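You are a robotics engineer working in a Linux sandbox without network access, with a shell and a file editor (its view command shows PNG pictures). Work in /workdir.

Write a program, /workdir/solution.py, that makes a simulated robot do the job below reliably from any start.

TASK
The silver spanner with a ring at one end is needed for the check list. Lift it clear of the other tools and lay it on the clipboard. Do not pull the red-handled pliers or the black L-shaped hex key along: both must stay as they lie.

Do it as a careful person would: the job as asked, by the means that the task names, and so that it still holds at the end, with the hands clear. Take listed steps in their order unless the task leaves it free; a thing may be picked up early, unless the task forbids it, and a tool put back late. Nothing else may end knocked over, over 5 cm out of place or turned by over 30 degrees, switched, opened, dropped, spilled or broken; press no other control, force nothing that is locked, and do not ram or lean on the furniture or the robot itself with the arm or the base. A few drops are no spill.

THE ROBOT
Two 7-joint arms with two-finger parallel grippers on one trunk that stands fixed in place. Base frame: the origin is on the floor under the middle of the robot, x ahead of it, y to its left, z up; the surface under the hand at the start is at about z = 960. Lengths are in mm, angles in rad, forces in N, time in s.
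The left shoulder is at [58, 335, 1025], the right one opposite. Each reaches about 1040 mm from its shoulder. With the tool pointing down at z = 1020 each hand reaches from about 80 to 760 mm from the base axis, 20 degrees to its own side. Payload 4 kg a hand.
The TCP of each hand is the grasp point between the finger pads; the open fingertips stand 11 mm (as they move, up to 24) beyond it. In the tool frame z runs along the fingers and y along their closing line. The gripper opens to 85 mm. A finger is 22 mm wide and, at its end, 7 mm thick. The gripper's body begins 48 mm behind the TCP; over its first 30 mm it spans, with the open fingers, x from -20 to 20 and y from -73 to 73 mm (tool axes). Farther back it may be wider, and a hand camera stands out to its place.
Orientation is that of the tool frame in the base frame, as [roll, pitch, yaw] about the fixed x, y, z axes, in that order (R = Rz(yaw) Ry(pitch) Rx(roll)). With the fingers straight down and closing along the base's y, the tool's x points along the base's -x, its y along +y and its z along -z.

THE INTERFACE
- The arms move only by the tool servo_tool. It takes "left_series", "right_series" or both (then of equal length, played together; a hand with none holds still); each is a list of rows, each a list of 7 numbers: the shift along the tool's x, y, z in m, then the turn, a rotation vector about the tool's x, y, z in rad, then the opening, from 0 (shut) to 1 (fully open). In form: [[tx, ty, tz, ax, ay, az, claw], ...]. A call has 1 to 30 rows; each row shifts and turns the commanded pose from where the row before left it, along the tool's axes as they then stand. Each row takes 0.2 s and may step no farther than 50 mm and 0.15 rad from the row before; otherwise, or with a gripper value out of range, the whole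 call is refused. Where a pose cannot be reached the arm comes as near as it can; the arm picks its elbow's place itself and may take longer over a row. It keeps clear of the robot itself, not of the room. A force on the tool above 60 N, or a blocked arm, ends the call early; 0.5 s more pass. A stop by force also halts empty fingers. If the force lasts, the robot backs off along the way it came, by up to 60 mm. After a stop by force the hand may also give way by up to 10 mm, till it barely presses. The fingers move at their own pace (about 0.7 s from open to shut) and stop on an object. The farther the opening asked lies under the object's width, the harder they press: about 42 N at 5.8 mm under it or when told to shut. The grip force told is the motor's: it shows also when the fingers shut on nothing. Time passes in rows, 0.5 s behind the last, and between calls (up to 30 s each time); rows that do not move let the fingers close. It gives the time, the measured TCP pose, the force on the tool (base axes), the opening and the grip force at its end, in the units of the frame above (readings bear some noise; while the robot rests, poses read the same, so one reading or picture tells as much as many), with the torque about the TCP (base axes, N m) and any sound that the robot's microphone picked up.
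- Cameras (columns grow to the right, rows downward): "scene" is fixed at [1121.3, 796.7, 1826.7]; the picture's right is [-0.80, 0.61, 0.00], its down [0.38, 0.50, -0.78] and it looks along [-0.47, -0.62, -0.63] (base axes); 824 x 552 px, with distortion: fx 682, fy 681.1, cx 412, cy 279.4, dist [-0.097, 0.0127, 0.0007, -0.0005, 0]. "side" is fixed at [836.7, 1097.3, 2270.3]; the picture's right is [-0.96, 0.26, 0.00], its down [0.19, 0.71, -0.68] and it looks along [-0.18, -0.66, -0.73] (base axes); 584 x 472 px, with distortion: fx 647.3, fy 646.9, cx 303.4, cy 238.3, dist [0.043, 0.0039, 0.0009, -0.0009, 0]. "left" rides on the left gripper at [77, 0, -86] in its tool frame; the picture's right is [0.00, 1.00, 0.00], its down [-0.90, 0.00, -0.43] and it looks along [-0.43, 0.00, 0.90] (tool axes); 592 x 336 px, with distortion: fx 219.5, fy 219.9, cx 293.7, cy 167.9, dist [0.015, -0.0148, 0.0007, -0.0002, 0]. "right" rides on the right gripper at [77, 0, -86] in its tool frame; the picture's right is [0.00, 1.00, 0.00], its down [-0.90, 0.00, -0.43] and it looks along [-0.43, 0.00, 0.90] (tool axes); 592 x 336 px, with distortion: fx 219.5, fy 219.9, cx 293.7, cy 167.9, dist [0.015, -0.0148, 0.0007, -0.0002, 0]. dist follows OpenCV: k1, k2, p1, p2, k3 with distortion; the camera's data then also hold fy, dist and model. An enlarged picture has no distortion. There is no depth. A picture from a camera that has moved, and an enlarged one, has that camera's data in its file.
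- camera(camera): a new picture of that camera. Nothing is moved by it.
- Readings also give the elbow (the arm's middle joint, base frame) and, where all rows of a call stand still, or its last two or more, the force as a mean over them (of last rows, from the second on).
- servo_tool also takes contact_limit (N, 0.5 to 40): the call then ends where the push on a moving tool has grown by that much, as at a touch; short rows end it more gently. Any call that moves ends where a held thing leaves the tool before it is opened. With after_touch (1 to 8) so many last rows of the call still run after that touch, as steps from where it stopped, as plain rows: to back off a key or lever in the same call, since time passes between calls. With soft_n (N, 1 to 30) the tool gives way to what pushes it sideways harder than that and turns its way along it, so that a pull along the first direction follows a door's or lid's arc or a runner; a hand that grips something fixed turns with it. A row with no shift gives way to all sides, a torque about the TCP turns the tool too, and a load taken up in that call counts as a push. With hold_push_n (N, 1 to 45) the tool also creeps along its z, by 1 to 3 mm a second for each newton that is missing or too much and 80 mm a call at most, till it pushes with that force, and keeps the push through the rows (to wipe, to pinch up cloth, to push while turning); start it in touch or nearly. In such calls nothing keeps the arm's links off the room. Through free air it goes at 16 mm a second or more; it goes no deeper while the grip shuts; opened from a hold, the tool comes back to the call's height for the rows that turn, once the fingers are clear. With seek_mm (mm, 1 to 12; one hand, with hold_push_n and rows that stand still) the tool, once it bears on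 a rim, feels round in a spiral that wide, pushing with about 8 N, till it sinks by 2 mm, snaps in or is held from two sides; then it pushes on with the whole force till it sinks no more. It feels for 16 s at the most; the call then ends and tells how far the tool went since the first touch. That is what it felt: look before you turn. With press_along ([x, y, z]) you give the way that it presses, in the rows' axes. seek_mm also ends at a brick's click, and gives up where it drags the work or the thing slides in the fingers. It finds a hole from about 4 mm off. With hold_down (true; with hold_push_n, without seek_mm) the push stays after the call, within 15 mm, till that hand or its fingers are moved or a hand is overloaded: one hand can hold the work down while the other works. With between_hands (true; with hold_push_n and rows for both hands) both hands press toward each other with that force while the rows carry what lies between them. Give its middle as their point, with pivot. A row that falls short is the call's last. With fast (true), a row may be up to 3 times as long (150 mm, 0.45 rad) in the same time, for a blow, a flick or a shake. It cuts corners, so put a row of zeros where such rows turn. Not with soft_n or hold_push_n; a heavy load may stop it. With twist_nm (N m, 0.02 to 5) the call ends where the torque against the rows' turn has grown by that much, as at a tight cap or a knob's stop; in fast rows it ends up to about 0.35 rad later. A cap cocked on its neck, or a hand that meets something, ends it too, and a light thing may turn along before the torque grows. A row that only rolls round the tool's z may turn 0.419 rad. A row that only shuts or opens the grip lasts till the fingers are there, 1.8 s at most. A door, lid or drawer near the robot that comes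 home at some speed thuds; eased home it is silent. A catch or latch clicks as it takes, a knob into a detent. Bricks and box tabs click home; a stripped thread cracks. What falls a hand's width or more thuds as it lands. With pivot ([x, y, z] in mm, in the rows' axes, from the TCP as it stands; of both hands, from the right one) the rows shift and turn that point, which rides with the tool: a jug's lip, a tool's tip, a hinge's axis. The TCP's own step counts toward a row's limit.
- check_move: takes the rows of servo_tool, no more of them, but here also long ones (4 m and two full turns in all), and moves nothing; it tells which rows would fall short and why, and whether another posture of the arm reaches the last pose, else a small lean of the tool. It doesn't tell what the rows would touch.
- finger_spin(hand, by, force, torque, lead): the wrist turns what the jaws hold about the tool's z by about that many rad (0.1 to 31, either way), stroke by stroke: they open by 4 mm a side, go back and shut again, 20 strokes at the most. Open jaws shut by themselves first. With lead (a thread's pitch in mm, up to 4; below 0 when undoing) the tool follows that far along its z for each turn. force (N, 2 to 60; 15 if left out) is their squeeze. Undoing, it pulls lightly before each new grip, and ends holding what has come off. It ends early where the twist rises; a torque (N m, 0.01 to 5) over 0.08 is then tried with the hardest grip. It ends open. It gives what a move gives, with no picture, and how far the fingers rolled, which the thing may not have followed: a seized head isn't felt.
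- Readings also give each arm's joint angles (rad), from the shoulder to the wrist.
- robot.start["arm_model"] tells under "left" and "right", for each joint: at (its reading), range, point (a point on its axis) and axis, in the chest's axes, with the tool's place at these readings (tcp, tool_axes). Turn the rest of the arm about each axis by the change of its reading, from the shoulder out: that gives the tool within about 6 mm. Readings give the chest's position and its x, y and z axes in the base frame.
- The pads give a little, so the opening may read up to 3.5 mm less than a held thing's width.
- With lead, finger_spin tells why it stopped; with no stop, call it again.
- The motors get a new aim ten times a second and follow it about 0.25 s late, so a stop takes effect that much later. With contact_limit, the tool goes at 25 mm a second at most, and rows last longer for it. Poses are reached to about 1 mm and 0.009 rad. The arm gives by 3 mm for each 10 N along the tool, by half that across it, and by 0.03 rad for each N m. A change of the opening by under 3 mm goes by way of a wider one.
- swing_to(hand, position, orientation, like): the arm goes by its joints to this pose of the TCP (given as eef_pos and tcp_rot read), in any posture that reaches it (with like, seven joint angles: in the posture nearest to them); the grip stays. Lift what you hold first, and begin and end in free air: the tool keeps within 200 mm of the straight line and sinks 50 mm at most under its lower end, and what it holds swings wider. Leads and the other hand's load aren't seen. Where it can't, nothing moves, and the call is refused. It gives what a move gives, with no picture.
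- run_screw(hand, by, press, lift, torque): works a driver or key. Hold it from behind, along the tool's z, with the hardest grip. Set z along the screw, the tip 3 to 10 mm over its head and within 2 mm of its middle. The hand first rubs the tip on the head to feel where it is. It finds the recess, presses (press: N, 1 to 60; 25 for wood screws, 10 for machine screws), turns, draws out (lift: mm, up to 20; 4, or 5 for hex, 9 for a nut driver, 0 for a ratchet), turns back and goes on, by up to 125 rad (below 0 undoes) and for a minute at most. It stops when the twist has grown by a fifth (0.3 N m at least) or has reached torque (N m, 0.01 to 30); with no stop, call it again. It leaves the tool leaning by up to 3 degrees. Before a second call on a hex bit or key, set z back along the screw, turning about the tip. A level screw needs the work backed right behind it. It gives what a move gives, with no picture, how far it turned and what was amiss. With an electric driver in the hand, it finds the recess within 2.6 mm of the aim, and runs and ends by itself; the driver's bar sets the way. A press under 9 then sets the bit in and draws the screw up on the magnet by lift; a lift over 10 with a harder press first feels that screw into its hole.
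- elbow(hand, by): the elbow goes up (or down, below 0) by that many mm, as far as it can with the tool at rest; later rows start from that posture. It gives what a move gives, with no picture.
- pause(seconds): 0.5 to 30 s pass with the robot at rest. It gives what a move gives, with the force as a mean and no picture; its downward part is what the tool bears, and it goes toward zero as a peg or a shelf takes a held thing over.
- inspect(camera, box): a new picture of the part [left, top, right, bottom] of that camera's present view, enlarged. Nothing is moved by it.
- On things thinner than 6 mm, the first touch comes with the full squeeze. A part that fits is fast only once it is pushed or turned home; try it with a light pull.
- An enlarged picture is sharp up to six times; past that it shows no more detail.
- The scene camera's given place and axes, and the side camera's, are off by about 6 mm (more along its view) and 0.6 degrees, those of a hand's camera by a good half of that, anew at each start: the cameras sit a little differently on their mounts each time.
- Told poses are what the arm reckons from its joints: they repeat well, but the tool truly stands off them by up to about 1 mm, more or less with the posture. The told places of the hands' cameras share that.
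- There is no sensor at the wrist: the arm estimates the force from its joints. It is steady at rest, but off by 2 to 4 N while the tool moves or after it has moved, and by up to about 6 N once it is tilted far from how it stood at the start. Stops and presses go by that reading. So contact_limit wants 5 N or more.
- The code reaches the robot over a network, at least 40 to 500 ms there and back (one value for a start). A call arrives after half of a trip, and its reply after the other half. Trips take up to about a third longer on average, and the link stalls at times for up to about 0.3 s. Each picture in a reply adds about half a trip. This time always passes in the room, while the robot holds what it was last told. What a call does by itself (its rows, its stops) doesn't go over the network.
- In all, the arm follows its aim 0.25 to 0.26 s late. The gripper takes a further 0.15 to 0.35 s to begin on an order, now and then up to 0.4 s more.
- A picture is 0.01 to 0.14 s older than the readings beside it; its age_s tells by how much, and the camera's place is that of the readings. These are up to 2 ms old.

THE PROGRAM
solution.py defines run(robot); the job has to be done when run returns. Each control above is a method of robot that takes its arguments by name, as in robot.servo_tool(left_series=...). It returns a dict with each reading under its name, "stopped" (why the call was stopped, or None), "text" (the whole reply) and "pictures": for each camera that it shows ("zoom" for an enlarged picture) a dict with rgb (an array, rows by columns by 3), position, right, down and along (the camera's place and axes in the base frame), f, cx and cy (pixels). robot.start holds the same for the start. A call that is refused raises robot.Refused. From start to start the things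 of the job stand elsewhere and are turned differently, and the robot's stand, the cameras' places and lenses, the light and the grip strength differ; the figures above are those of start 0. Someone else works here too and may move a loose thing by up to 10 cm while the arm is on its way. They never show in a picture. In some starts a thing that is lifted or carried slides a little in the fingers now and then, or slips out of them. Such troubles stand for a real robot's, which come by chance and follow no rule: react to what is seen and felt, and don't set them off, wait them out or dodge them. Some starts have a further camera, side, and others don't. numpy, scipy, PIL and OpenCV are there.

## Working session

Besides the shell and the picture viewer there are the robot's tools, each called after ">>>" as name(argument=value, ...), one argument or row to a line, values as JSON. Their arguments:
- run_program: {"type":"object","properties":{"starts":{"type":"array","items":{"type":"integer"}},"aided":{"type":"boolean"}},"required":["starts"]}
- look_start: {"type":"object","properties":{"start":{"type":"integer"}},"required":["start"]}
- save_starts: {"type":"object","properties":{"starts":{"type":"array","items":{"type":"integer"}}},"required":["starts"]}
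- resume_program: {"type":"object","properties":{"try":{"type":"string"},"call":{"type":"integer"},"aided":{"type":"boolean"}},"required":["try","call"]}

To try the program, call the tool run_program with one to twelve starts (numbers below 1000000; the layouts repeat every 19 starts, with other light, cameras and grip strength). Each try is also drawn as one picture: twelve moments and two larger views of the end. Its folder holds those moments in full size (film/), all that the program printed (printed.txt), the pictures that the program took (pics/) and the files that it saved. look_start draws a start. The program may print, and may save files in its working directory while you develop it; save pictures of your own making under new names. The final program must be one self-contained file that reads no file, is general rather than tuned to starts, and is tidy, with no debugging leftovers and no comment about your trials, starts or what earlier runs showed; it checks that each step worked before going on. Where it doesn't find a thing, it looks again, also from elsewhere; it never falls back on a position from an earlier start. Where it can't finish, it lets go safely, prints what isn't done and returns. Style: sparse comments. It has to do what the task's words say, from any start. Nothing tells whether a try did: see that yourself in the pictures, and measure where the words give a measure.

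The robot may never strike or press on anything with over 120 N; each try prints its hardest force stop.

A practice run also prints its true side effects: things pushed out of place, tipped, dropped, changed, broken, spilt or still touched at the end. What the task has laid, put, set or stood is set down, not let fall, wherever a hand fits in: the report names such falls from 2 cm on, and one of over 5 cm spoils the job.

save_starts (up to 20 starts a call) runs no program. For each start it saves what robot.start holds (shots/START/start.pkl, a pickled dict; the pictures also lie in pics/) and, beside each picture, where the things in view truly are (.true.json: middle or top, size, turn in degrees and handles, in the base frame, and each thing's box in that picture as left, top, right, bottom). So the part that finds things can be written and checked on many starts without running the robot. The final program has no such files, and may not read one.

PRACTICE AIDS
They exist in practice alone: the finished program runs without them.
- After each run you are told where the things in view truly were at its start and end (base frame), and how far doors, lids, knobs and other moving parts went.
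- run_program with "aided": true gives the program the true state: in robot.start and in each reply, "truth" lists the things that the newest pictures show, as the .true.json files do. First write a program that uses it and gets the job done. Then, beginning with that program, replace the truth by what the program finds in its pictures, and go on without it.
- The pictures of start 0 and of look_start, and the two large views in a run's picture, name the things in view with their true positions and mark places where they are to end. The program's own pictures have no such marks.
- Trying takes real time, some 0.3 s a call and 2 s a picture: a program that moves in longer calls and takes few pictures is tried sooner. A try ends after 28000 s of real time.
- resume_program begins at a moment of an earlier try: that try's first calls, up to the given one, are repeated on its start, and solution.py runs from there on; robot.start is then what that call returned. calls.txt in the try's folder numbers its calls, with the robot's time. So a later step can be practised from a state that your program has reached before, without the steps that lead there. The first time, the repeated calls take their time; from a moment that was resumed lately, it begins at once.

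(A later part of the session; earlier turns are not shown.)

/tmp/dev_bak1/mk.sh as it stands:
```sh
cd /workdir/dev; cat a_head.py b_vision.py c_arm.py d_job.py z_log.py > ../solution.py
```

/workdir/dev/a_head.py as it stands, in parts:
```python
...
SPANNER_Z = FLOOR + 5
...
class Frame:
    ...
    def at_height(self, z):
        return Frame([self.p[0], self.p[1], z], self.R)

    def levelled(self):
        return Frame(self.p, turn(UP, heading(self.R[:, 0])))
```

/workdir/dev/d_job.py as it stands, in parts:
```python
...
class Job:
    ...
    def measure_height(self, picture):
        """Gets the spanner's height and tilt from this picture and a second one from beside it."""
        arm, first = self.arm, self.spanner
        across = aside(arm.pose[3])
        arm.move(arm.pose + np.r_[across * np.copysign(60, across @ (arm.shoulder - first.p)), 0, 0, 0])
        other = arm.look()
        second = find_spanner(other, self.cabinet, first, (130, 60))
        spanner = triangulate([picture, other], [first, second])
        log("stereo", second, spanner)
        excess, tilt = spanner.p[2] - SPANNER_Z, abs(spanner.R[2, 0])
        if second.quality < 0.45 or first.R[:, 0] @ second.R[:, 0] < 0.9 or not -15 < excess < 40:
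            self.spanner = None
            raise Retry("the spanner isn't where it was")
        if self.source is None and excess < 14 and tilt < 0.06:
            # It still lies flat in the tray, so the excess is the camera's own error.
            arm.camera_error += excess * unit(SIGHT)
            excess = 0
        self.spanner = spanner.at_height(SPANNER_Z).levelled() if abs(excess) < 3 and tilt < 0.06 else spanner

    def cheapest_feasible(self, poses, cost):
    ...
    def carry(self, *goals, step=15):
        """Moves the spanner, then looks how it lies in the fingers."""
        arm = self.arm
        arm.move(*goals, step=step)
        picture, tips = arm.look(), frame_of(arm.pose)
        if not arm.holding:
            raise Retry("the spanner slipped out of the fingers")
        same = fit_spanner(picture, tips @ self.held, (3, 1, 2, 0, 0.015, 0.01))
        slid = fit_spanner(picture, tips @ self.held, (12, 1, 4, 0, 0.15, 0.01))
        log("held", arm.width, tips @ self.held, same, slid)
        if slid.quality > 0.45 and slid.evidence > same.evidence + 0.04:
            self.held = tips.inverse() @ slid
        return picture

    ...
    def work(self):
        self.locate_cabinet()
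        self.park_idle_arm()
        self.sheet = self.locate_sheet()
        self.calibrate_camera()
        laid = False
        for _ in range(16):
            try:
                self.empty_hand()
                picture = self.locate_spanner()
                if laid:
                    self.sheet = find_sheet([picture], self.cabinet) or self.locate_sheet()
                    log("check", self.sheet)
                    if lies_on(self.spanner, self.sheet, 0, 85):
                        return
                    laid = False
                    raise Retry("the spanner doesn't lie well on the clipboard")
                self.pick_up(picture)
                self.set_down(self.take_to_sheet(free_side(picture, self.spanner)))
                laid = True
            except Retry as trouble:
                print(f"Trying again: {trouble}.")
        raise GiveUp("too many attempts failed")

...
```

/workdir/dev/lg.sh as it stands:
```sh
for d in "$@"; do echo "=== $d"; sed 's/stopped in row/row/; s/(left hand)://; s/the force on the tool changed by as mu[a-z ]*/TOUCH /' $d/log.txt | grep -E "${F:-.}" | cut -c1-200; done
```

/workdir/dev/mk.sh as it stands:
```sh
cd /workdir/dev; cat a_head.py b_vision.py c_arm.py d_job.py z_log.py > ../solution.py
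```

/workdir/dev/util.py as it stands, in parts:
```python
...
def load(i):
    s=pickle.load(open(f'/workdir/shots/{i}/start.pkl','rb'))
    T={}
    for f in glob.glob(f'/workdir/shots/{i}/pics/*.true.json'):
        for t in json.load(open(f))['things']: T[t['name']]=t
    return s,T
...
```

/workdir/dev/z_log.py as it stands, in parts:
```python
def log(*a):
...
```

View /workdir/runs/017_start24/film.png

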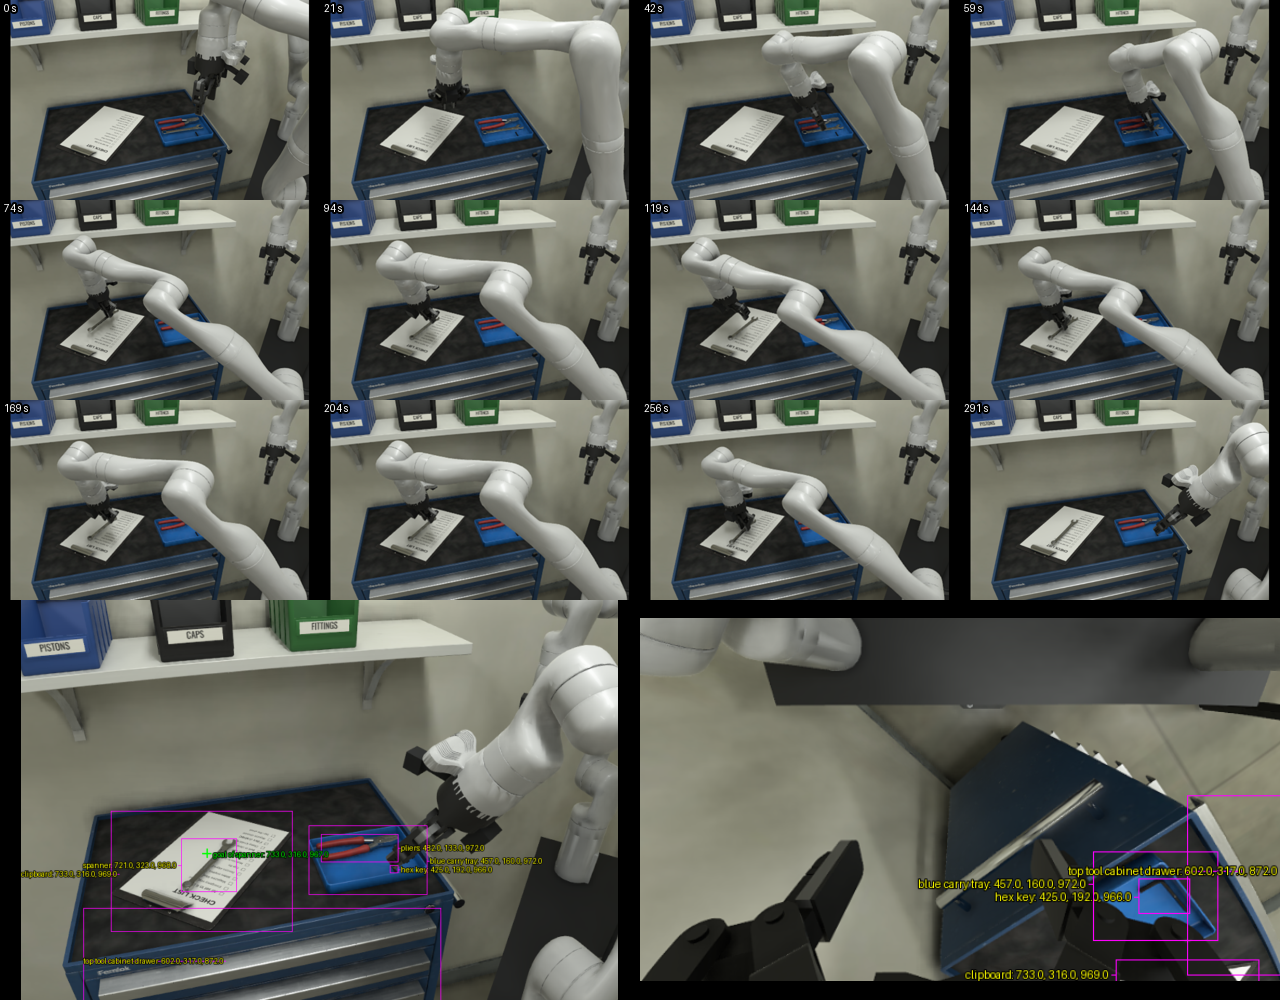

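```bash
cd /workdir && ls runs/017_start24; head -c 1500 runs/017_start24/calls.txt; echo; sed -n 40,135p runs/017_start24/calls.txt | cut -c1-200
```

```text
calls.txt
film
film.png
log.txt
pics
printed.txt
solution.py
1 8.2 s swing_to
2 9.5 s pause
3 9.7 s camera
4 14.9 s servo_tool
5 17.9 s servo_tool
6 19.1 s pause
7 19.3 s camera
8 21.4 s servo_tool
9 23.3 s servo_tool
10 24.5 s pause
11 24.7 s camera
12 26.6 s servo_tool
13 26.8 s camera
14 27.1 s camera
15 29.1 s servo_tool
16 30.4 s pause
17 30.6 s camera
18 36.7 s servo_tool
19 37.9 s pause
20 38.1 s camera
21 40.9 s servo_tool
22 42.1 s pause
23 42.3 s camera
24 46.0 s servo_tool
25 47.6 s servo_tool
26 48.8 s pause
27 49.0 s camera
28 51.1 s servo_tool
29 52.3 s pause
30 52.5 s camera
31 53.8 s servo_tool
32 58.5 s servo_tool
33 59.4 s servo_tool
34 60.7 s servo_tool
35 61.9 s pause
36 62.1 s camera
37 64.2 s servo_tool
38 65.4 s pause
39 65.6 s camera
40 72.6 s servo_tool
41 73.8 s pause
42 74.0 s camera
43 74.4 s camera
44 74.7 s camera
45 78.3 s servo_tool
46 79.2 s servo_tool
47 80.7 s servo_tool
48 82.3 s servo_tool
49 84.2 s servo_tool
50 85.5 s servo_tool
51 86.7 s pause
52 87.0 s camera
53 89.8 s servo_tool
54 91.0 s pause
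55 91.2 s camera
56 94.3 s servo_tool
57 95.7 s servo_tool
58 96.9 s pause
59 97.1 s camera
60 99.2 s servo_tool
61 100.4 s pause
62 100.6 s camera
63 101.9 s servo_tool
64 106.7 s servo_tool
65 107.7 s servo_tool
66 109.0 s servo_tool
67 110.2 s pause
68 110.4 s camera
69 112.4 s servo_tool
70 113.6 s pause
71 113.9 s camera
72 115.3 s servo_tool
73 116.5 s servo_tool
74 118.2 s servo_tool
75 119.4 s servo_tool
76 120.6 s pause
77 120.9 s camera
78 123.2 s servo_tool
79 124.4 s pause
80 124.6 s camera
8
40 72.6 s servo_tool
41 73.8 s pause
42 74.0 s camera
43 74.4 s camera
44 74.7 s camera
45 78.3 s servo_tool
46 79.2 s servo_tool
47 80.7 s servo_tool
48 82.3 s servo_tool
49 84.2 s servo_tool
50 85.5 s servo_tool
51 86.7 s pause
52 87.0 s camera
53 89.8 s servo_tool
54 91.0 s pause
55 91.2 s camera
56 94.3 s servo_tool
57 95.7 s servo_tool
58 96.9 s pause
59 97.1 s camera
60 99.2 s servo_tool
61 100.4 s pause
62 100.6 s camera
63 101.9 s servo_tool
64 106.7 s servo_tool
65 107.7 s servo_tool
66 109.0 s servo_tool
67 110.2 s pause
68 110.4 s camera
69 112.4 s servo_tool
70 113.6 s pause
71 113.9 s camera
72 115.3 s servo_tool
73 116.5 s servo_tool
74 118.2 s servo_tool
75 119.4 s servo_tool
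76 120.6 s pause
77 120.9 s camera
78 123.2 s servo_tool
79 124.4 s pause
80 124.6 s camera
81 127.3 s servo_tool
82 128.5 s pause
83 128.7 s camera
84 131.7 s servo_tool
85 133.1 s servo_tool
86 134.3 s pause
87 134.5 s camera
88 136.6 s servo_tool
89 137.8 s pause
90 137.9 s camera
91 139.2 s servo_tool
92 143.9 s servo_tool
93 144.8 s servo_tool
94 146.2 s servo_tool
95 147.4 s pause
96 147.6 s camera
97 149.7 s servo_tool
98 150.9 s pause
99 151.1 s camera
100 152.5 s servo_tool
101 153.6 s servo_tool
102 155.5 s servo_tool
103 156.8 s servo_tool
104 158.1 s pause
105 158.3 s camera
106 160.6 s servo_tool
107 161.8 s pause
108 162.0 s camera
109 164.7 s servo_tool
110 165.9 s pause
111 166.1 s camera
112 169.5 s servo_tool
113 170.9 s servo_tool
114 172.1 s pause
115 172.3 s camera
116 174.4 s servo_tool
117 175.6 s pause
118 175.8 s camera
119 177.1 s servo_tool
120 182.2 s servo_tool
121 183.2 s servo_tool
122 184.5 s servo_tool
123 185.7 s pause
124 185.9 s camera
125 188.0 s servo_tool
126 189.2 s pause
127 189.4 s camera
128 190.8 s servo_tool
129 191.9 s servo_tool
130 193.8 s servo_tool
131 194.9 s servo_tool
132 196.1 s pause
133 196.3 s camera
134 199.3 s servo_tool
135 200.6 s pause
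```

```bash
cd /workdir && sh dev/lg.sh runs/017_start21 runs/017_start30 | cut -c1-180
```

```text
=== runs/017_start21
cabinet (599.4 103.4 960.0 y44.9 p0.00)
cabinet (600.5 104.9 960.0 y45.3 p0.00)
sheet (730.6 237.7 963.5 y-146.7 p0.00 e0.41 q0.79 s0.70)
fingers 2.5 -0.4 1.5 0.83
guess (489.6 10.7 974.8 y-134.3 p-0.09 e0.58 q0.78 s1.00)
look (486.8 7.6 967.1 y-135.2 p-0.00 e0.56 q0.76 s1.00)
stereo (487.5 7.4 966.0 y-135.3 p-0.01 e0.64 q0.84 s1.00) (486.7 7.6 968.0 y-135.2 p-0.02)
clutter 8.4 7.8 7.3 6.2 5.4 4.6 3.7 2.7 1.5 1 1.4 1.9
plan 1 0 0.52 place 29.0
refit (486.4 8.1 968.5 y-135.1 p0.00 e0.44 q0.81 s0.72)
refit (486.1 8.4 968.5 y-135.2 p0.00 e0.35 q0.75 s0.64)
stop row 19  TOUCH 22 True 0.5 1.6 1.8
touch True 0.33 -0.32 0.31 0 0 -0
width 14.4 (488.6 7.1 969.3 y-136.8 p0.00 e0.17 q0.62 s0.40)
held 14.4 (486.3 8.3 1007.9 y-135.2 p-0.01) (487.9 7.4 1008.0 y-136.3 p-0.01 e0.20 q0.71 s0.39) (487.9 7.9 1005.5 y-136.2 p0.03 e0.19 q0.71 s0.37)
lay 730.48 203.21 970.62 -1.58 0 0.52
stop row 30  the held thing left the tool; the commanded  30 True -0.8 0 1.7
look (697.9 206.7 968.1 y-100.5 p-0.07 e0.47 q0.67 s1.00)
look (696.9 208.4 967.5 y-99.4 p-0.04 e0.48 q0.68 s1.00)
stereo (696.6 209.6 965.9 y-99.6 p-0.01 e0.54 q0.74 s1.00) (697.2 209.2 963.9 y-99.4 p-0.02)
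clutter 5.1 3.9 3.2 3.1 2.5 1.8 1.9 2.2 2.3 2.5 2.6 2.6
plan 1 0 0.26 place -6.0
refit (697.0 209.7 963.9 y-100.0 p-0.02 e0.41 q0.61 s1.00)
refit (697.0 210.8 963.9 y-99.8 p-0.02 e0.43 q0.63 s1.00)
stop row 16  TOUCH 22 False -0.4 0.1 2.4
touch True -0.46 0.12 5.1 -0 -0 0
stop row 11  TOUCH 16 False -0.2 0.1 1.1
touch True -0.43 -0.09 4.94 0.01 0 -0.01
look (696.8 208.3 964.6 y-99.4 p-0.01 e0.48 q0.68 s1.00)
stereo (696.7 209.7 966.0 y-99.8 p-0.01 e0.56 q0.76 s1.00) (696.8 208.4 964.9 y-99.4 p-0.03)
clutter 4.9 3.7 2.9 2.9 2.4 1.7 2 2.4 2.5 2.5 2.8 3.1
plan 1 0 0.26 place 4.0
refit (697.6 210.1 964.9 y-100.2 p-0.03 e0.42 q0.62 s1.00)
refit (697.1 210.5 964.9 y-100.1 p-0.03 e0.44 q0.64 s1.00)
stop row 18  TOUCH 23 False -1.1 1.1 2.1
touch True -0.3 -0.1 4.07 0 0 0.01
stop row 12  TOUCH 16 False -1.7 0 0.7
touch True -0.22 0.51 4.01 -0.01 0 -0
look (696.9 208.1 964.8 y-99.4 p-0.01 e0.47 q0.67 s1.00)
stereo (697.0 209.5 965.3 y-99.8 p-0.00 e0.57 q0.77 s1.00) (696.9 208.4 964.9 y-99.4 p-0.02)
clutter 4.7 3.6 3.1 3 2.4 1.7 1.8 2.3 2.4 2.5 2.7 2.8
plan 1 0 0.35 place 15.0
refit (697.5 209.7 964.9 y-100.1 p-0.02 e0.40 q0.60 s1.00)
refit (697.9 210.1 964.9 y-100.8 p-0.02 e0.34 q0.66 s0.73)
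stop row 20  TOUCH 22 False -1.7 0.1 1.4
touch True 0.27 -0.39 4.19 -0 -0 -0
stop row 13  TOUCH 16 False -0.4 1.3 0.2
touch True 0.55 -0.48 4.18 0.01 -0 -0
look (696.8 207.9 964.4 y-99.4 p-0.02 e0.48 q0.68 s1.00)
stereo (696.8 209.2 965.6 y-99.7 p-0.01 e0.55 q0.75 s1.00) (696.8 208.2 964.8 y-99.4 p-0.03)
clutter 5.7 4.2 3.2 3 2.4 1.7 1.6 1.9 2.1 2.5 2.9 3.2
plan 1 0 0.35 place 26.0
refit (697.1 210.2 964.8 y-100.1 p-0.03 e0.39 q0.59 s1.00)
refit (697.6 209.8 964.8 y-100.5 p-0.03 e0.32 q0.66 s0.70)
stop row 17  TOUCH 22 False -0.7 0.1 2.1
touch True -0.03 -0.97 5.05 -0 -0 -0
stop row 10  TOUCH 16 False -0.9 0.3 2.9
touch True 0.18 0.43 5.02 -0 -0 0.01
look (696.8 208.3 964.1 y-99.4 p0.00 e0.49 q0.69 s1.00)
stereo (696.4 209.6 966.0 y-99.7 p-0.01 e0.56 q0.76 s1.00) (696.8 208.3 963.9 y-99.3 p-0.03)
clutter 5.2 3.9 3.1 2.9 2.3 1.5 1.6 2 2.3 2.5 2.8 2.9
plan 1 0.02 0.17 place -21.0
refit (697.2 210.4 963.9 y-99.9 p-0.03 e0.44 q0.64 s1.00)
refit (697.2 210.9 964.0 y-99.8 p-0.03 e0.45 q0.65 s1.00)
stop row 17  TOUCH 22 False -0.6 -1.6 2
touch True -0.05 0.69 4.66 -0.01 -0 -0
stop row 10  TOUCH 16 False 0 -1.1 3.1
touch True 0.09 0.48 4.66 0 -0 -0
look (696.8 208.7 963.6 y-99.6 p0.00 e0.47 q0.67 s1.00)
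stereo (696.9 209.8 965.5 y-99.9 p0.00 e0.55 q0.75 s1.00) (696.7 208.9 965.5 y-99.6 p-0.01)
clutter 4.8 3.7 3.1 3 2.3 1.6 1.7 2.2 2.3 2.4 2.7 3.2
plan 1 0 0.35 place 37.0
refit (696.1 210.0 965.5 y-99.4 p-0.01 e0.31 q0.56 s0.89)
refit (698.3 210.0 965.5 y-100.9 p-0.01 e0.28 q0.62 s0.66)
stop row 19  TOUCH 23 False 0 0.7 1.3
touch True 0.19 0.31 3.7 0 0 0
stop row 13  TOUCH 17 False 1 0.6 1.4
touch True -0.37 -0.5 3.68 -0.01 -0.01 -0
look (696.7 207.9 964.8 y-99.5 p-0.01 e0.49 q0.69 s1.00)
stereo (696.5 209.5 966.9 y-99.6 p-0.02 e0.56 q0.76 s1.00) (696.7 208.4 965.6 y-99.4 p-0.02)
clutter 5.9 4.2 2.9 2.9 2.4 1.7 1.6 2 2.3 2.5 2.7 3.1
plan 1 0 0.17 place -38.0
refit (697.3 210.1 968.5 y-99.7 p0.00 e0.45 q0.65 s1.00)
refit (697.1 211.4 968.5 y-99.3 p0.00 e0.42 q0.67 s0.89)
stop row 22  TOUCH 23 True -0.4 1.3 1.1
touch True -0.16 -0.3 0.56 -0 0 0
width 12.7 (697.7 211.3 968.1 y-98.2 p-0.00 e0.23 q0.68 s0.48)
held 12.7 (697.2 211.9 1008.0 y-99.2 p-0.00) (696.7 211.1 1007.2 y-98.7 p-0.01 e0.24 q0.71 s0.47) (696.2 207.5 1004.1 y-98.5 p-0.11 e0.25 q0.72 s0.49)
lay 727.08 273.15 966.97 -1.47 0 0.18
held 12.7 (730.4 237.4 1008.5 y-84.2 p0.00) (729.7 236.3 1006.9 y-84.0 p-0.01 e0.19 q0.61 s0.47) (730.2 232.7 1003.5 y-83.7 p-0.11 e0.20 q0.61 s0.50)
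sheet (725.6 221.0 963.5 y-146.5 p0.00 e0.44 q0.68 s0.93)
stop row 20  TOUCH 38 False -0.7 0.2 2
down True 0.38 0.77 -0.1 0 0 -0 12.7
look (731.9 236.6 967.6 y-83.8 p-0.01 e0.49 q0.69 s1.00)
check (735.8 229.6 963.5 y-145.9 p0.00 e0.36 q0.82 s0.59)
=== runs/017_start30
cabinet (606.5 104.6 960.0 y44.6 p0.00)
cabinet (606.3 104.2 960.0 y44.7 p0.00)
sheet (745.6 209.5 963.5 y59.1 p0.00 e0.47 q0.85 s0.72)
fingers -1.3 -0.8 -0.8 0.84
guess (492.7 7.3 979.6 y-134.7 p-0.09 e0.52 q0.72 s1.00)
look (489.8 4.2 970.3 y-135.6 p-0.00 e0.54 q0.74 s1.00)
stereo (489.4 4.3 970.7 y-135.5 p-0.02 e0.61 q0.81 s1.00) (489.6 3.9 969.6 y-135.5 p-0.02)
clutter 8 7.4 6.6 5.5 4.7 3.9 3.1 2.2 1.3 1 1.5 1.9
plan 1 0 0.52 place 28.0
refit (489.7 4.2 968.5 y-135.5 p0.00 e0.41 q0.79 s0.70)
refit (489.9 4.5 968.5 y-135.6 p0.00 e0.34 q0.74 s0.62)
stop row 20  TOUCH 23 True 0.6 0.2 3.5
touch True -0.29 -0.35 0.38 0 0 0.01
width 14.5 (491.7 3.4 970.0 y-137.0 p0.01 e0.14 q0.56 s0.40)
stop row 6  the held thing left the tool; the commanded p 6 True 0.5 1.2 -0.3
look (490.1 3.1 969.1 y-134.7 p0.01 e0.55 q0.75 s1.00)
stereo (489.8 2.7 970.1 y-134.6 p-0.01 e0.61 q0.81 s1.00) (489.7 2.9 970.6 y-134.6 p-0.01)
clutter 8.5 7.8 7.1 5.9 5.2 4.5 3.8 2.8 1.6 1 1.1 1.6
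plan 1 0 0.52 place 31.0
refit (489.9 2.5 968.5 y-134.2 p0.00 e0.40 q0.78 s0.69)
refit (489.9 3.0 968.5 y-134.3 p0.00 e0.34 q0.75 s0.61)
stop row 19  TOUCH 22 True 2 2.1 3.5
touch True 0.49 -0.53 0.5 -0 -0 -0
width 14.5 (492.6 1.4 969.6 y-136.0 p0.01 e0.14 q0.55 s0.39)
held 14.5 (490.0 2.8 1008.7 y-134.3 p0.00) (490.9 2.1 1008.1 y-134.9 p0.01 e0.19 q0.72 s0.37) (491.6 2.0 1003.5 y-135.5 p0.10 e0.20 q0.73 s0.37)
lay 745.87 173.06 970.3 -1.56 0.03 0.52
held 14.5 (744.9 210.3 1008.6 y-89.2 p-0.00) (746.9 209.9 1007.8 y-90.2 p-0.00 e0.17 q0.63 s0.39) (747.1 209.8 1003.6 y-90.4 p0.05 e0.18 q0.64 s0.40)
sheet (748.7 204.9 963.5 y57.9 p0.00 e0.40 q0.60 s1.00)
stop row 20  TOUCH 40 False 0.7 0.8 2.6
down True 0.53 -1.93 0.42 0 0 0 14.5
look (746.6 207.0 968.7 y-89.1 p-0.01 e0.50 q0.70 s1.00)
check (743.7 207.7 963.5 y59.0 p0.00 e0.37 q0.74 s0.68)
```

```bash
cd /workdir && ls runs/017_start24/pics | head -60; cat dev/mont.py
```

```text
000_left.json
000_left.png
000_right.json
000_right.png
000_scene.json
000_scene.png
000_side.json
000_side.png
004_left.json
004_left.png
009_left.json
009_left.png
014_left.json
014_left.png
017_scene.json
017_scene.png
018_side.json
018_side.png
021_left.json
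021_left.png
025_left.json
025_left.png
029_left.json
029_left.png
034_left.json
034_left.png
037_left.json
037_left.png
045_left.json
045_left.png
049_left.json
049_left.png
053_left.json
053_left.png
054_scene.json
054_scene.png
055_side.json
055_side.png
065_left.json
065_left.png
068_left.json
068_left.png
073_left.json
073_left.png
077_left.json
077_left.png
084_left.json
084_left.png
088_left.json
088_left.png
095_left.json
095_left.png
098_left.json
098_left.png
102_left.json
102_left.png
107_left.json
107_left.png
110_left.json
110_left.png
import sys
from PIL import Image, ImageDraw
out,nc,sc=sys.argv[1],int(sys.argv[2]),float(sys.argv[3]); fs=sys.argv[4:]
ims=[Image.open(f).convert('RGB') for f in fs]
w=int(max(i.width for i in ims)*sc); h=int(max(i.height for i in ims)*sc)
M=Image.new('RGB',(w*nc,h*((len(ims)+nc-1)//nc)))
for k,(f,i) in enumerate(zip(fs,ims)):
    i=i.resize((int(i.width*sc),int(i.height*sc)),Image.LANCZOS); ImageDraw.Draw(i).text((3,3),'/'.join(f.split('/')[-3::2]),fill=(255,255,0))
    M.paste(i,((k%nc)*w,(k//nc)*h))
M.save(out)
```

```bash
cd /workdir && python3 - <<'E'
from PIL import Image
import json,numpy as np
d='runs/017_start24/pics/'
ims=[]
for n in ['045_left','049_left','053_left']:
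    ims.append(Image.open(d+n+'.png').convert('RGB').crop((146,40,446,336)).resize((450,444),Image.LANCZOS))
for n in ['054_scene','055_side']:
    j=json.load(open(d+n+'.json'))
    p=np.array([737.6,304.8,1005])-np.array(j['position'])
    z=p@j['along']; c=j['cx']+j['f']*(p@j['right'])/z; r=j['cy']+j['f']*(p@j['down'])/z
    ims.append(Image.open(d+n+'.png').convert('RGB').crop((int(c-75),int(r-74),int(c+75),int(r+74))).resize((450,444),Image.LANCZOS))
M=Image.new('RGB',(1350,888))
for k,i in enumerate(ims): M.paste(i,((k%3)*450,(k//3)*444))
M.save('/tmp/m.png')
E
```

```text
(no output)
```

View /tmp/m.png

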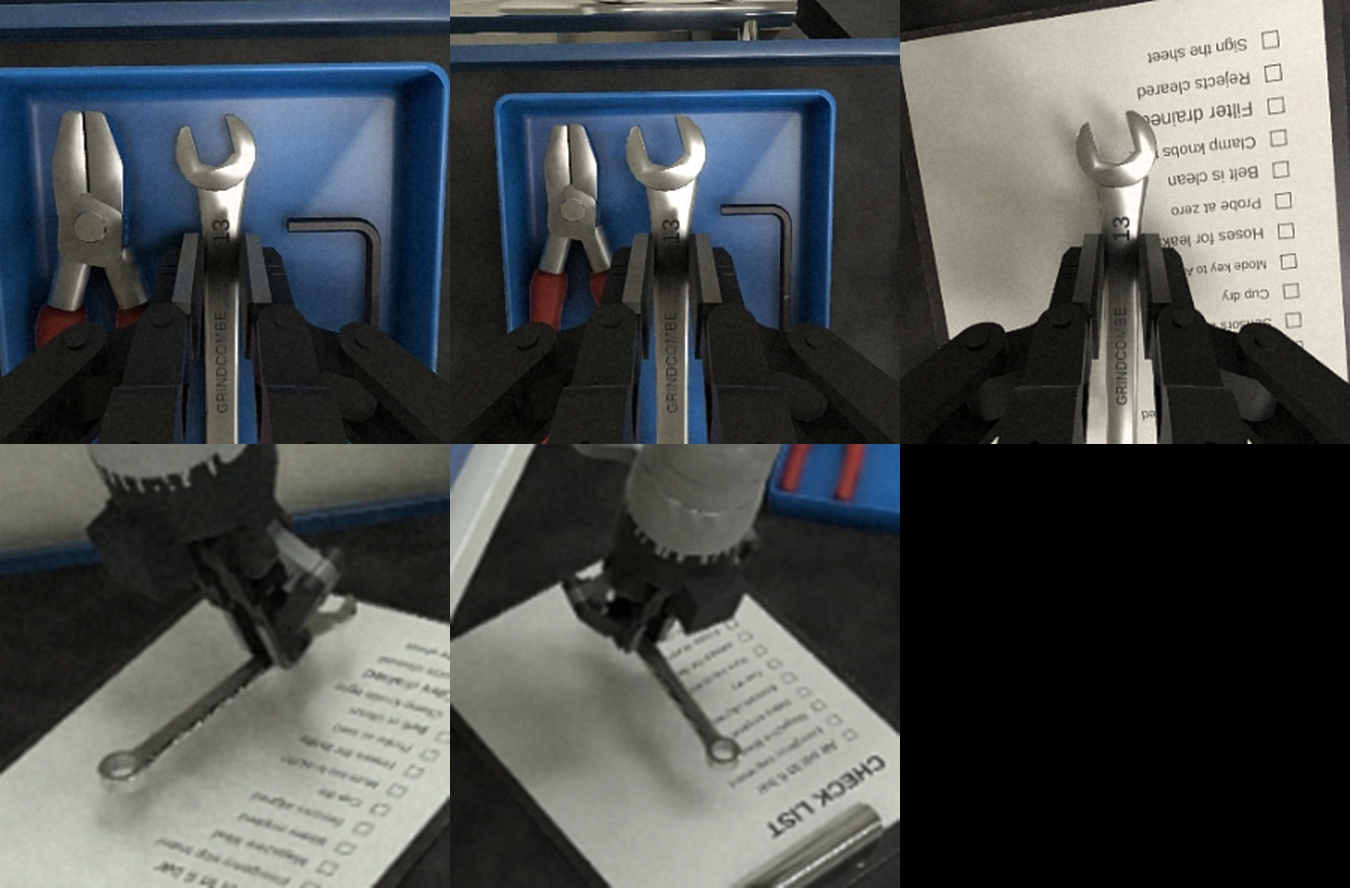

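```bash
cd /workdir && python3 - <<'E'
import glob,re
for f in sorted(glob.glob('runs/01[2-7]*/log.txt')):
    for l in open(f):
        if l.startswith('held'):
            m=re.findall(r'p(-?[\d.]+) e(-?[\d.]+) q(-?[\d.]+) s([\d.]+)',l)
            if len(m)==2:
                a,b=[list(map(float,x)) for x in m]
                if abs(b[2]-a[2])>0.025 or b[1]-a[1]>0.025 or a[2]<0.55: print(f.split('/')[1],a,b)
E
```

```text
012_start11 [0.02, 0.19, 0.69, 0.38] [0.16, 0.2, 0.72, 0.4]
012_start13 [0.01, 0.14, 0.65, 0.31] [0.09, 0.15, 0.68, 0.31]
012_start6 [0.02, 0.24, 0.72, 0.46] [0.08, 0.25, 0.67, 0.52]
012_start8 [0.01, 0.26, 0.75, 0.47] [0.08, 0.33, 0.79, 0.56]
013_start14 [0.01, 0.24, 0.78, 0.42] [0.21, 0.28, 0.8, 0.47]
013_start14 [0.01, 0.18, 0.63, 0.42] [0.21, 0.22, 0.67, 0.47]
013_start14 [-0.01, 0.23, 0.68, 0.48] [0.05, 0.25, 0.64, 0.57]
013_start15 [0.01, 0.24, 0.72, 0.46] [0.07, 0.27, 0.72, 0.51]
013_start18 [-0.02, 0.29, 0.8, 0.48] [0.04, 0.29, 0.69, 0.59]
013_start18 [-0.0, 0.25, 0.76, 0.45] [0.06, 0.26, 0.68, 0.55]
013_start19 [-0.01, 0.12, 0.52, 0.38] [-0.21, 0.15, 0.58, 0.39]
013_start20 [0.02, 0.31, 0.76, 0.55] [0.06, 0.31, 0.72, 0.6]
013_start22 [0.02, 0.26, 0.78, 0.45] [0.13, 0.29, 0.72, 0.55]
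013_start22 [0.01, 0.26, 0.77, 0.45] [0.12, 0.28, 0.72, 0.55]
013_start23 [0.01, 0.21, 0.71, 0.41] [0.23, 0.24, 0.74, 0.43]
015_start10 [-0.22, 0.13, 0.6, 0.34] [-0.35, 0.14, 0.63, 0.33]
015_start4 [-0.18, -0.04, 0.05, 0.29] [0.28, 0.02, 0.26, 0.42]
017_start24 [0.0, 0.24, 0.78, 0.42] [0.23, 0.28, 0.78, 0.48]
017_start24 [0.0, 0.18, 0.67, 0.39] [0.2, 0.22, 0.66, 0.48]
017_start24 [0.0, 0.22, 0.62, 0.52] [0.02, 0.22, 0.57, 0.6]
017_start25 [-0.02, 0.28, 0.71, 0.54] [0.02, 0.3, 0.65, 0.68]
017_start27 [0.01, 0.27, 0.79, 0.45] [0.14, 0.3, 0.71, 0.58]
017_start31 [0.01, 0.29, 0.8, 0.48] [0.07, 0.29, 0.72, 0.57]
017_start31 [0.0, 0.28, 0.76, 0.49] [0.05, 0.28, 0.7, 0.56]
```

```bash
cd /workdir && python3 - <<'E'
p='dev/d_job.py'
s=open(p).read()
old="""        self.spanner = spanner.at_height(SPANNER_Z).levelled() if abs(excess) < 3 and tilt < 0.06 else spanner
"""
new="""        if excess < 3 and tilt < 0.06:
            self.spanner = spanner.at_height(SPANNER_Z).levelled()
        else:
            self.spanner = spanner.at_height(SPANNER_Z + max(excess, 70 * tilt))
"""
assert old in s
s=s.replace(old,new)
old="if slid.quality > 0.45 and slid.evidence > same.evidence + 0.04:"
new="if slid.quality > max(same.quality + 0.08, 0.45):"
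assert old in s
s=s.replace(old,new)
s=s.replace("for _ in range(16):","for _ in range(20):")
open(p,'w').write(s)
E
sh dev/mk.sh; F='stereo|fingers|look|touch|width' sh dev/lg.sh runs/017_start2[5-9] runs/017_start3[13] | cut -c1-150
```

```text
=== runs/017_start25
fingers 2.8 -1.2 1.7 0.76
look (376.2 8.9 975.4 y-135.5 p0.08 e0.50 q0.70 s1.00)
stereo (374.8 7.5 975.1 y-135.4 p0.02 e0.53 q0.80 s0.90) (375.0 7.8 975.2 y-135.6 p0.03)
touch True 0.41 0.14 0.4 0 -0 -0
width 14.8 (375.0 8.1 970.5 y-135.1 p-0.01 e0.35 q0.84 s0.54)
look (637.3 184.1 970.3 y-150.8 p-0.02 e0.44 q0.64 s1.00)
=== runs/017_start26
fingers 3.6 1.5 2.2 0.78
look (428.6 62.0 973.6 y-135.3 p0.05 e0.55 q0.75 s1.00)
stereo (428.3 61.0 972.5 y-135.8 p0.02 e0.62 q0.84 s0.98) (427.4 60.8 974.2 y-135.4 p-0.00)
touch True 0.16 0.47 0.4 0 -0 -0.01
width 14.8 (427.5 61.3 970.2 y-135.4 p-0.01 e0.35 q0.85 s0.55)
look (681.1 286.8 968.2 y-135.5 p0.00 e0.51 q0.71 s1.00)
=== runs/017_start27
fingers -0.9 -1.3 -0.5 0.8
look (401.9 91.6 964.5 y-135.7 p-0.01 e0.48 q0.68 s1.00)
stereo (402.1 92.0 964.5 y-135.7 p0.00 e0.52 q0.76 s0.92) (402.3 91.9 963.9 y-135.7 p0.01)
touch True -0.22 0.64 0.3 0 0.01 -0.01
width 14.8 (402.4 91.0 966.2 y-136.8 p0.01 e0.29 q0.82 s0.48)
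look (654.2 221.5 968.7 y-151.4 p-0.00 e0.43 q0.63 s1.00)
=== runs/017_start28
fingers 1.5 2.1 0.9 0.81
look (395.5 99.0 972.7 y-136.0 p0.02 e0.55 q0.75 s1.00)
stereo (395.4 99.2 973.2 y-136.5 p0.04 e0.61 q0.81 s1.00) (395.1 98.6 972.5 y-136.0 p0.01)
touch True -0.34 -0.35 2.5 -0 -0 -0
width 14.8 (395.8 98.8 969.4 y-135.5 p0.00 e0.33 q0.85 s0.51)
look (668.4 200.3 968.5 y-137.1 p0.07 e0.48 q0.68 s1.00)
=== runs/017_start29
fingers -3.9 -3.2 -2.4 0.82
look (494.0 -0.1 967.3 y-135.7 p0.01 e0.54 q0.74 s1.00)
stereo (493.9 -0.5 966.5 y-135.7 p-0.01 e0.61 q0.81 s1.00) (493.6 -0.5 967.0 y-135.5 p-0.01)
touch True -0.23 0.96 0.81 -0 -0 -0
width 14.4 (495.0 -0.3 969.0 y-137.2 p0.00 e0.13 q0.51 s0.43)
look (697.4 202.1 967.8 y-105.3 p-0.00 e0.48 q0.68 s1.00)
=== runs/017_start31
fingers 0.8 -0.9 0.5 0.84
look (399.0 165.5 970.6 y-135.8 p0.00 e0.52 q0.72 s1.00)
stereo (399.1 165.3 969.9 y-135.8 p0.01 e0.53 q0.79 s0.90) (398.9 165.4 970.5 y-135.8 p0.00)
touch True 0.7 -0.75 0.7 -0 -0.01 0
width 14.8 (398.7 165.3 967.7 y-135.5 p0.01 e0.32 q0.87 s0.49)
look (679.1 347.7 969.7 y-137.0 p0.05 e0.50 q0.70 s1.00)
=== runs/017_start33
fingers -1.9 1 -1.2 0.82
look (416.3 50.4 968.9 y-136.2 p0.10 e0.53 q0.73 s1.00)
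stereo (415.2 48.2 969.0 y-136.3 p0.03 e0.60 q0.82 s0.95) (414.6 48.9 971.8 y-136.1 p0.02)
touch True 0.47 -0.63 0.03 0 0 -0.01
width 14.3 (415.1 49.8 968.7 y-135.2 p0.00 e0.22 q0.76 s0.39)
look (688.9 189.2 965.4 y-90.4 p0.00 e0.51 q0.71 s1.00)
```

```bash
cd /workdir && cat dev/tp.py dev/lay.py dev/util.py dev/dv.py; ls shots | tr '\n' ' '
```

```text
import sys,time
from util import load
exec(open('../solution.py').read())
class Rb: pass
for i in range(19):
    s,T=load(i); r=Rb(); r.start=s
    c=np.array({4:(751,-114),5:(677,242),7:(642.5,142),14:(642.5,142),12:(607,177),17:(607,177)}.get(i%19,(607,106.5)))
    cab=Frame([*c,TABLE],turn(UP,np.radians(135 if i==4 else 45)))
    Job.locate_cabinet=lambda self,arms:cab
    j=Job(r)
    j.spanner=Frame([*T['spanner']['centre'][:2],SPANNER_Z],turn(UP,np.radians(T['spanner']['yaw'])))
    j.sheet=Frame([*T['clipboard']['centre'][:2],FLOOR],turn(UP,np.radians(T['clipboard']['yaw'])))
    idle=j.idle; start=idle.pose
    if (np.abs(cab.to_local(start[:3])[:2]) < MAT / 2 + 110).all():
        inward = (idle.shoulder - start[:3]) * [1, 1, 0]
        inward *= np.clip(1 - 240 / np.linalg.norm(inward), 0, 0.45)
        idle.reply=dict(s); idle.reply[idle.side+'_eef_pos']=idle.tool.p+inward+40*cab.R[:,1]
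    log=lambda *a:None
    t=time.time()
    side,roll,lean=j.plan_grip(30)
    g=j.grip_pose(30,side,roll,lean)
    held=frame_of(g).inverse()@j.spanner
    p,cost=j.plan_laying(held,g[3])
    sp=frame_of(p)@held
    ov=[j.arm.eased(j.overview(*a)) is not None for a in ((0, 110, 300), (-170, 110, 260), (170, 110, 260), (-170, -10, 240), (170, -10, 240))]
    print(i,j.arm.side,'y%.0f'%cab.to_local(j.spanner.p)[1],'side',side,'roll,lean',np.round(np.degrees([roll,lean])),'hover',np.round(np.degrees(j.arm.eased(raised(g,40))[4:])),'| spin',round(np.degrees(wrap(p[3]-g[3]))),np.round(np.degrees(p[4:])),np.round(j.sheet.to_local(sp.p)),np.round(sp.R[2,0],2),round(cost,1),ov,round(time.time()-t,1),np.round(cab.to_local(idle.pose[:3])))
from util import *
for i in range(19):
    s,T=load(i)
    d=T.get('top tool cabinet drawer')
    c=np.array({4:(751,-114),5:(677,242),7:(642.5,142),14:(642.5,142),12:(607,177),17:(607,177)}.get(i%19,(607,106.5)))
    a=np.radians(135 if i==4 else 45); u=np.array([np.cos(a),np.sin(a)]); v=np.array([-u[1],u[0]])
    f=lambda t:np.round([(np.array(t['centre'][:2])-c)@u,(np.array(t['centre'][:2])-c)@v])
    sp,cb=T['spanner'],T['clipboard']
    L=np.array(s['left_eef_pos']);R=np.array(s['right_eef_pos'])
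    print(i,'sp',sp['centre'][:2],f(sp),sp['yaw'],'cb',cb['centre'][:2],f(cb),cb['yaw'],'L',f({'centre':L}),round(L[2]),'R',f({'centre':R}),round(R[2]), np.round(s['left_joint angles'],1), np.round(s['right_joint angles'],1))
print(s['arm_model']['left'])
print([k for k in s])
import pickle,json,glob,numpy as np,cv2
from PIL import Image
def load(i):
    s=pickle.load(open(f'/workdir/shots/{i}/start.pkl','rb'))
    T={}
    for f in glob.glob(f'/workdir/shots/{i}/pics/*.true.json'):
        for t in json.load(open(f))['things']: T[t['name']]=t
    return s,T
def loadpic(path):
    p=json.load(open(path[:-4]+'.json'))
    for k in ('position','right','down','along','dist'):
        if k in p: p[k]=np.array(p[k],float)
    p['rgb']=np.array(Image.open(path).convert('RGB'))
    return p
def project(p,P):
    d=np.asarray(P,float)-p['position']
    z=d@p['along']; x=d@p['right']/z; y=d@p['down']/z
    k=p.get('dist'); 
    if k is not None:
        r2=x*x+y*y; g=1+k[0]*r2+k[1]*r2*r2+k[4]*r2**3
        x,y=x*g+2*k[2]*x*y+k[3]*(r2+2*x*x), y*g+k[2]*(r2+2*y*y)+2*k[3]*x*y
    return np.stack([p['f']*x+p['cx'],p.get('fy',p['f'])*y+p['cy']],-1)
def ortho(p,c,ang,size,z,res=1.0):
    u=np.array([np.cos(ang),np.sin(ang),0]); v=np.array([np.sin(ang),-np.cos(ang),0])
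    a=(np.arange(int(size[0]/res))*res-size[0]/2); b=(np.arange(int(size[1]/res))*res-size[1]/2)
    P=np.array([c[0],c[1],z])+a[None,:,None]*u+b[:,None,None]*v
    q=project(p,P).astype(np.float32)
    return cv2.remap(p['rgb'],q[...,0],q[...,1],cv2.INTER_CUBIC)
from tv import *
from PIL import Image
rows=[]
for i,cam in ((0,'right'),(1,'scene'),(8,'left'),(12,'scene')):
    s,T=load(i); P=pics(s)
    c=Frame([608,105+(70 if i==12 else 0),965],turn(UP,np.pi/4))
    pl=Plan(P[cam],c,(380,270),1.6)
    a=pl.rgb*(0.4+0.6*pl.seen[...,None]); 
    b=np.repeat(blueness(pl.rgb)*255,3,2)
    f=pl.edges(SPANNER_OUTLINE,1.4); m=np.repeat(np.linalg.norm(f,axis=2)[...,None]*255,3,2)
    f=pl.edges(MAT_OUTLINE,3); m2=np.repeat(np.linalg.norm(f,axis=2)[...,None]*255,3,2)
    rows.append(np.hstack([a,b,m,m2]))
Image.fromarray(np.clip(np.vstack(rows),0,255).astype(np.uint8)).save('/tmp/o.png')
0 1 10 11 12 13 14 15 16 17 18 19 2 20 21 22 23 24 25 26 27 28 29 3 30 31 32 33 34 35 36 37 38 39 4 40 41 42 43 44 45 46 47 48 49 5 50 51 52 53 54 55 56 6 61 7 8 80 9 
```

```bash
cd /workdir/dev && python3 - <<'E'
from util import *
for i in range(19):
    s,T=load(i)
    c=np.array({4:(751,-114),5:(677,242),7:(642.5,142),14:(642.5,142),12:(607,177),17:(607,177)}.get(i%19,(607,106.5)))
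    a=np.radians(135 if i==4 else 45); u=np.array([np.cos(a),np.sin(a)]); v=np.array([-u[1],u[0]])
    f=lambda t:np.round([(np.array(t['centre'][:2])-c)@u,(np.array(t['centre'][:2])-c)@v])
    sp,cb=T['spanner'],T['clipboard']
    print(i,c,'sp',sp['centre'][:2],f(sp),sp['yaw'],'cb',cb['centre'][:2],f(cb),cb['yaw'],'L',np.round(s['left_eef_pos']),'R',np.round(s['right_eef_pos']))
E
```

```text
0 [607.  106.5] sp [473.0, 22.0] [-155.   35.] -135.0 cb [675.0, 154.0] [ 82. -14.] -133.0 L [ 402.  223. 1141.] R [ 371.  -63. 1140.]
1 [607.  106.5] sp [465.0, 30.0] [-155.   46.] -135.0 cb [668.0, 240.0] [138.  51.] -139.0 L [ 372.  270. 1197.] R [ 372.  -57. 1141.]
2 [607.  106.5] sp [487.0, 8.0] [-155.   15.] -135.0 cb [734.0, 235.0] [181.   1.] 33.0 L [ 375.  265. 1207.] R [ 368.  -78. 1141.]
3 [607.  106.5] sp [411.0, 84.0] [-155.  123.] -135.0 cb [665.0, 254.0] [145.  63.] 135.0 L [ 364.  280. 1178.] R [ 376.  -16. 1178.]
4 [ 751 -114] sp [768.0, -293.0] [-139.  115.] -45.0 cb [642.0, 37.0] [184. -30.] -40.0 L [ 371.   62. 1140.] R [ 321. -197. 1239.]
5 [677 242] sp [457.0, 160.0] [-214.   98.] -135.0 cb [733.0, 316.0] [92. 13.] 6.0 L [ 311.  338. 1234.] R [ 363. -258. 1129.]
6 [607.  106.5] sp [376.0, 8.0] [-233.   94.] -135.0 cb [653.0, 182.0] [86. 21.] -35.0 L [ 402.  223. 1141.] R [ 374.  -50. 1174.]
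7 [642.5 142. ] sp [428.0, 61.0] [-209.   94.] -135.0 cb [671.0, 272.0] [112.  72.] 140.0 L [ 357.  291. 1199.] R [ 370.  -69. 1141.]
8 [607.  106.5] sp [403.0, 92.0] [-155.  134.] -135.0 cb [658.0, 226.0] [121.  48.] -128.0 L [ 275.  256. 1256.] R [ 376.  -25. 1140.]
9 [607.  106.5] sp [397.0, 98.0] [-155.  142.] -135.0 cb [670.0, 193.0] [106.  17.] 33.0 L [ 299.  228. 1247.] R [ 372.  -53. 1140.]
10 [607.  106.5] sp [494.0, 1.0] [-155.    5.] -135.0 cb [695.0, 209.0] [135.  10.] -164.0 L [ 390.  244. 1141.] R [ 368.  -78. 1184.]
11 [607.  106.5] sp [491.0, 4.0] [-155.   10.] -135.0 cb [750.0, 206.0] [171. -31.] -122.0 L [ 402.  224. 1141.] R [ 365.  -93. 1141.]
12 [607 177] sp [399.0, 166.0] [-155.  139.] -135.0 cb [673.0, 347.0] [167.  74.] 135.0 L [ 372.  505. 1140.] R [ 377.   -2. 1142.]
13 [607.  106.5] sp [486.0, 8.0] [-155.   16.] -135.0 cb [654.0, 207.0] [104.  38.] 40.0 L [ 370.  272. 1177.] R [ 367.  -83. 1191.]
14 [642.5 142. ] sp [416.0, 49.0] [-226.   94.] -135.0 cb [705.0, 183.0] [ 73. -15.] -116.0 L [ 396.  234. 1173.] R [ 365.  -90. 1142.]
15 [607.  106.5] sp [389.0, 21.0] [-215.   94.] -135.0 cb [673.0, 211.0] [121.  27.] 169.0 L [ 386.  249. 1193.] R [ 374. -335.  983.]
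16 [607.  106.5] sp [485.0, 10.0] [-155.   18.] -135.0 cb [670.0, 249.0] [145.  56.] -140.0 L [ 369.  274. 1165.] R [ 374.  -38. 1141.]
17 [607 177] sp [401.0, 165.0] [-154.  137.] -135.0 cb [734.0, 263.0] [151. -29.] -141.0 L [ 392.  421. 1141.] R [ 375.   19. 1222.]
18 [607.  106.5] sp [376.0, 8.0] [-233.   94.] -135.0 cb [689.0, 232.0] [147.  31.] 135.0 L [ 378.  262. 1141.] R [ 370.  -68. 1141.]
```

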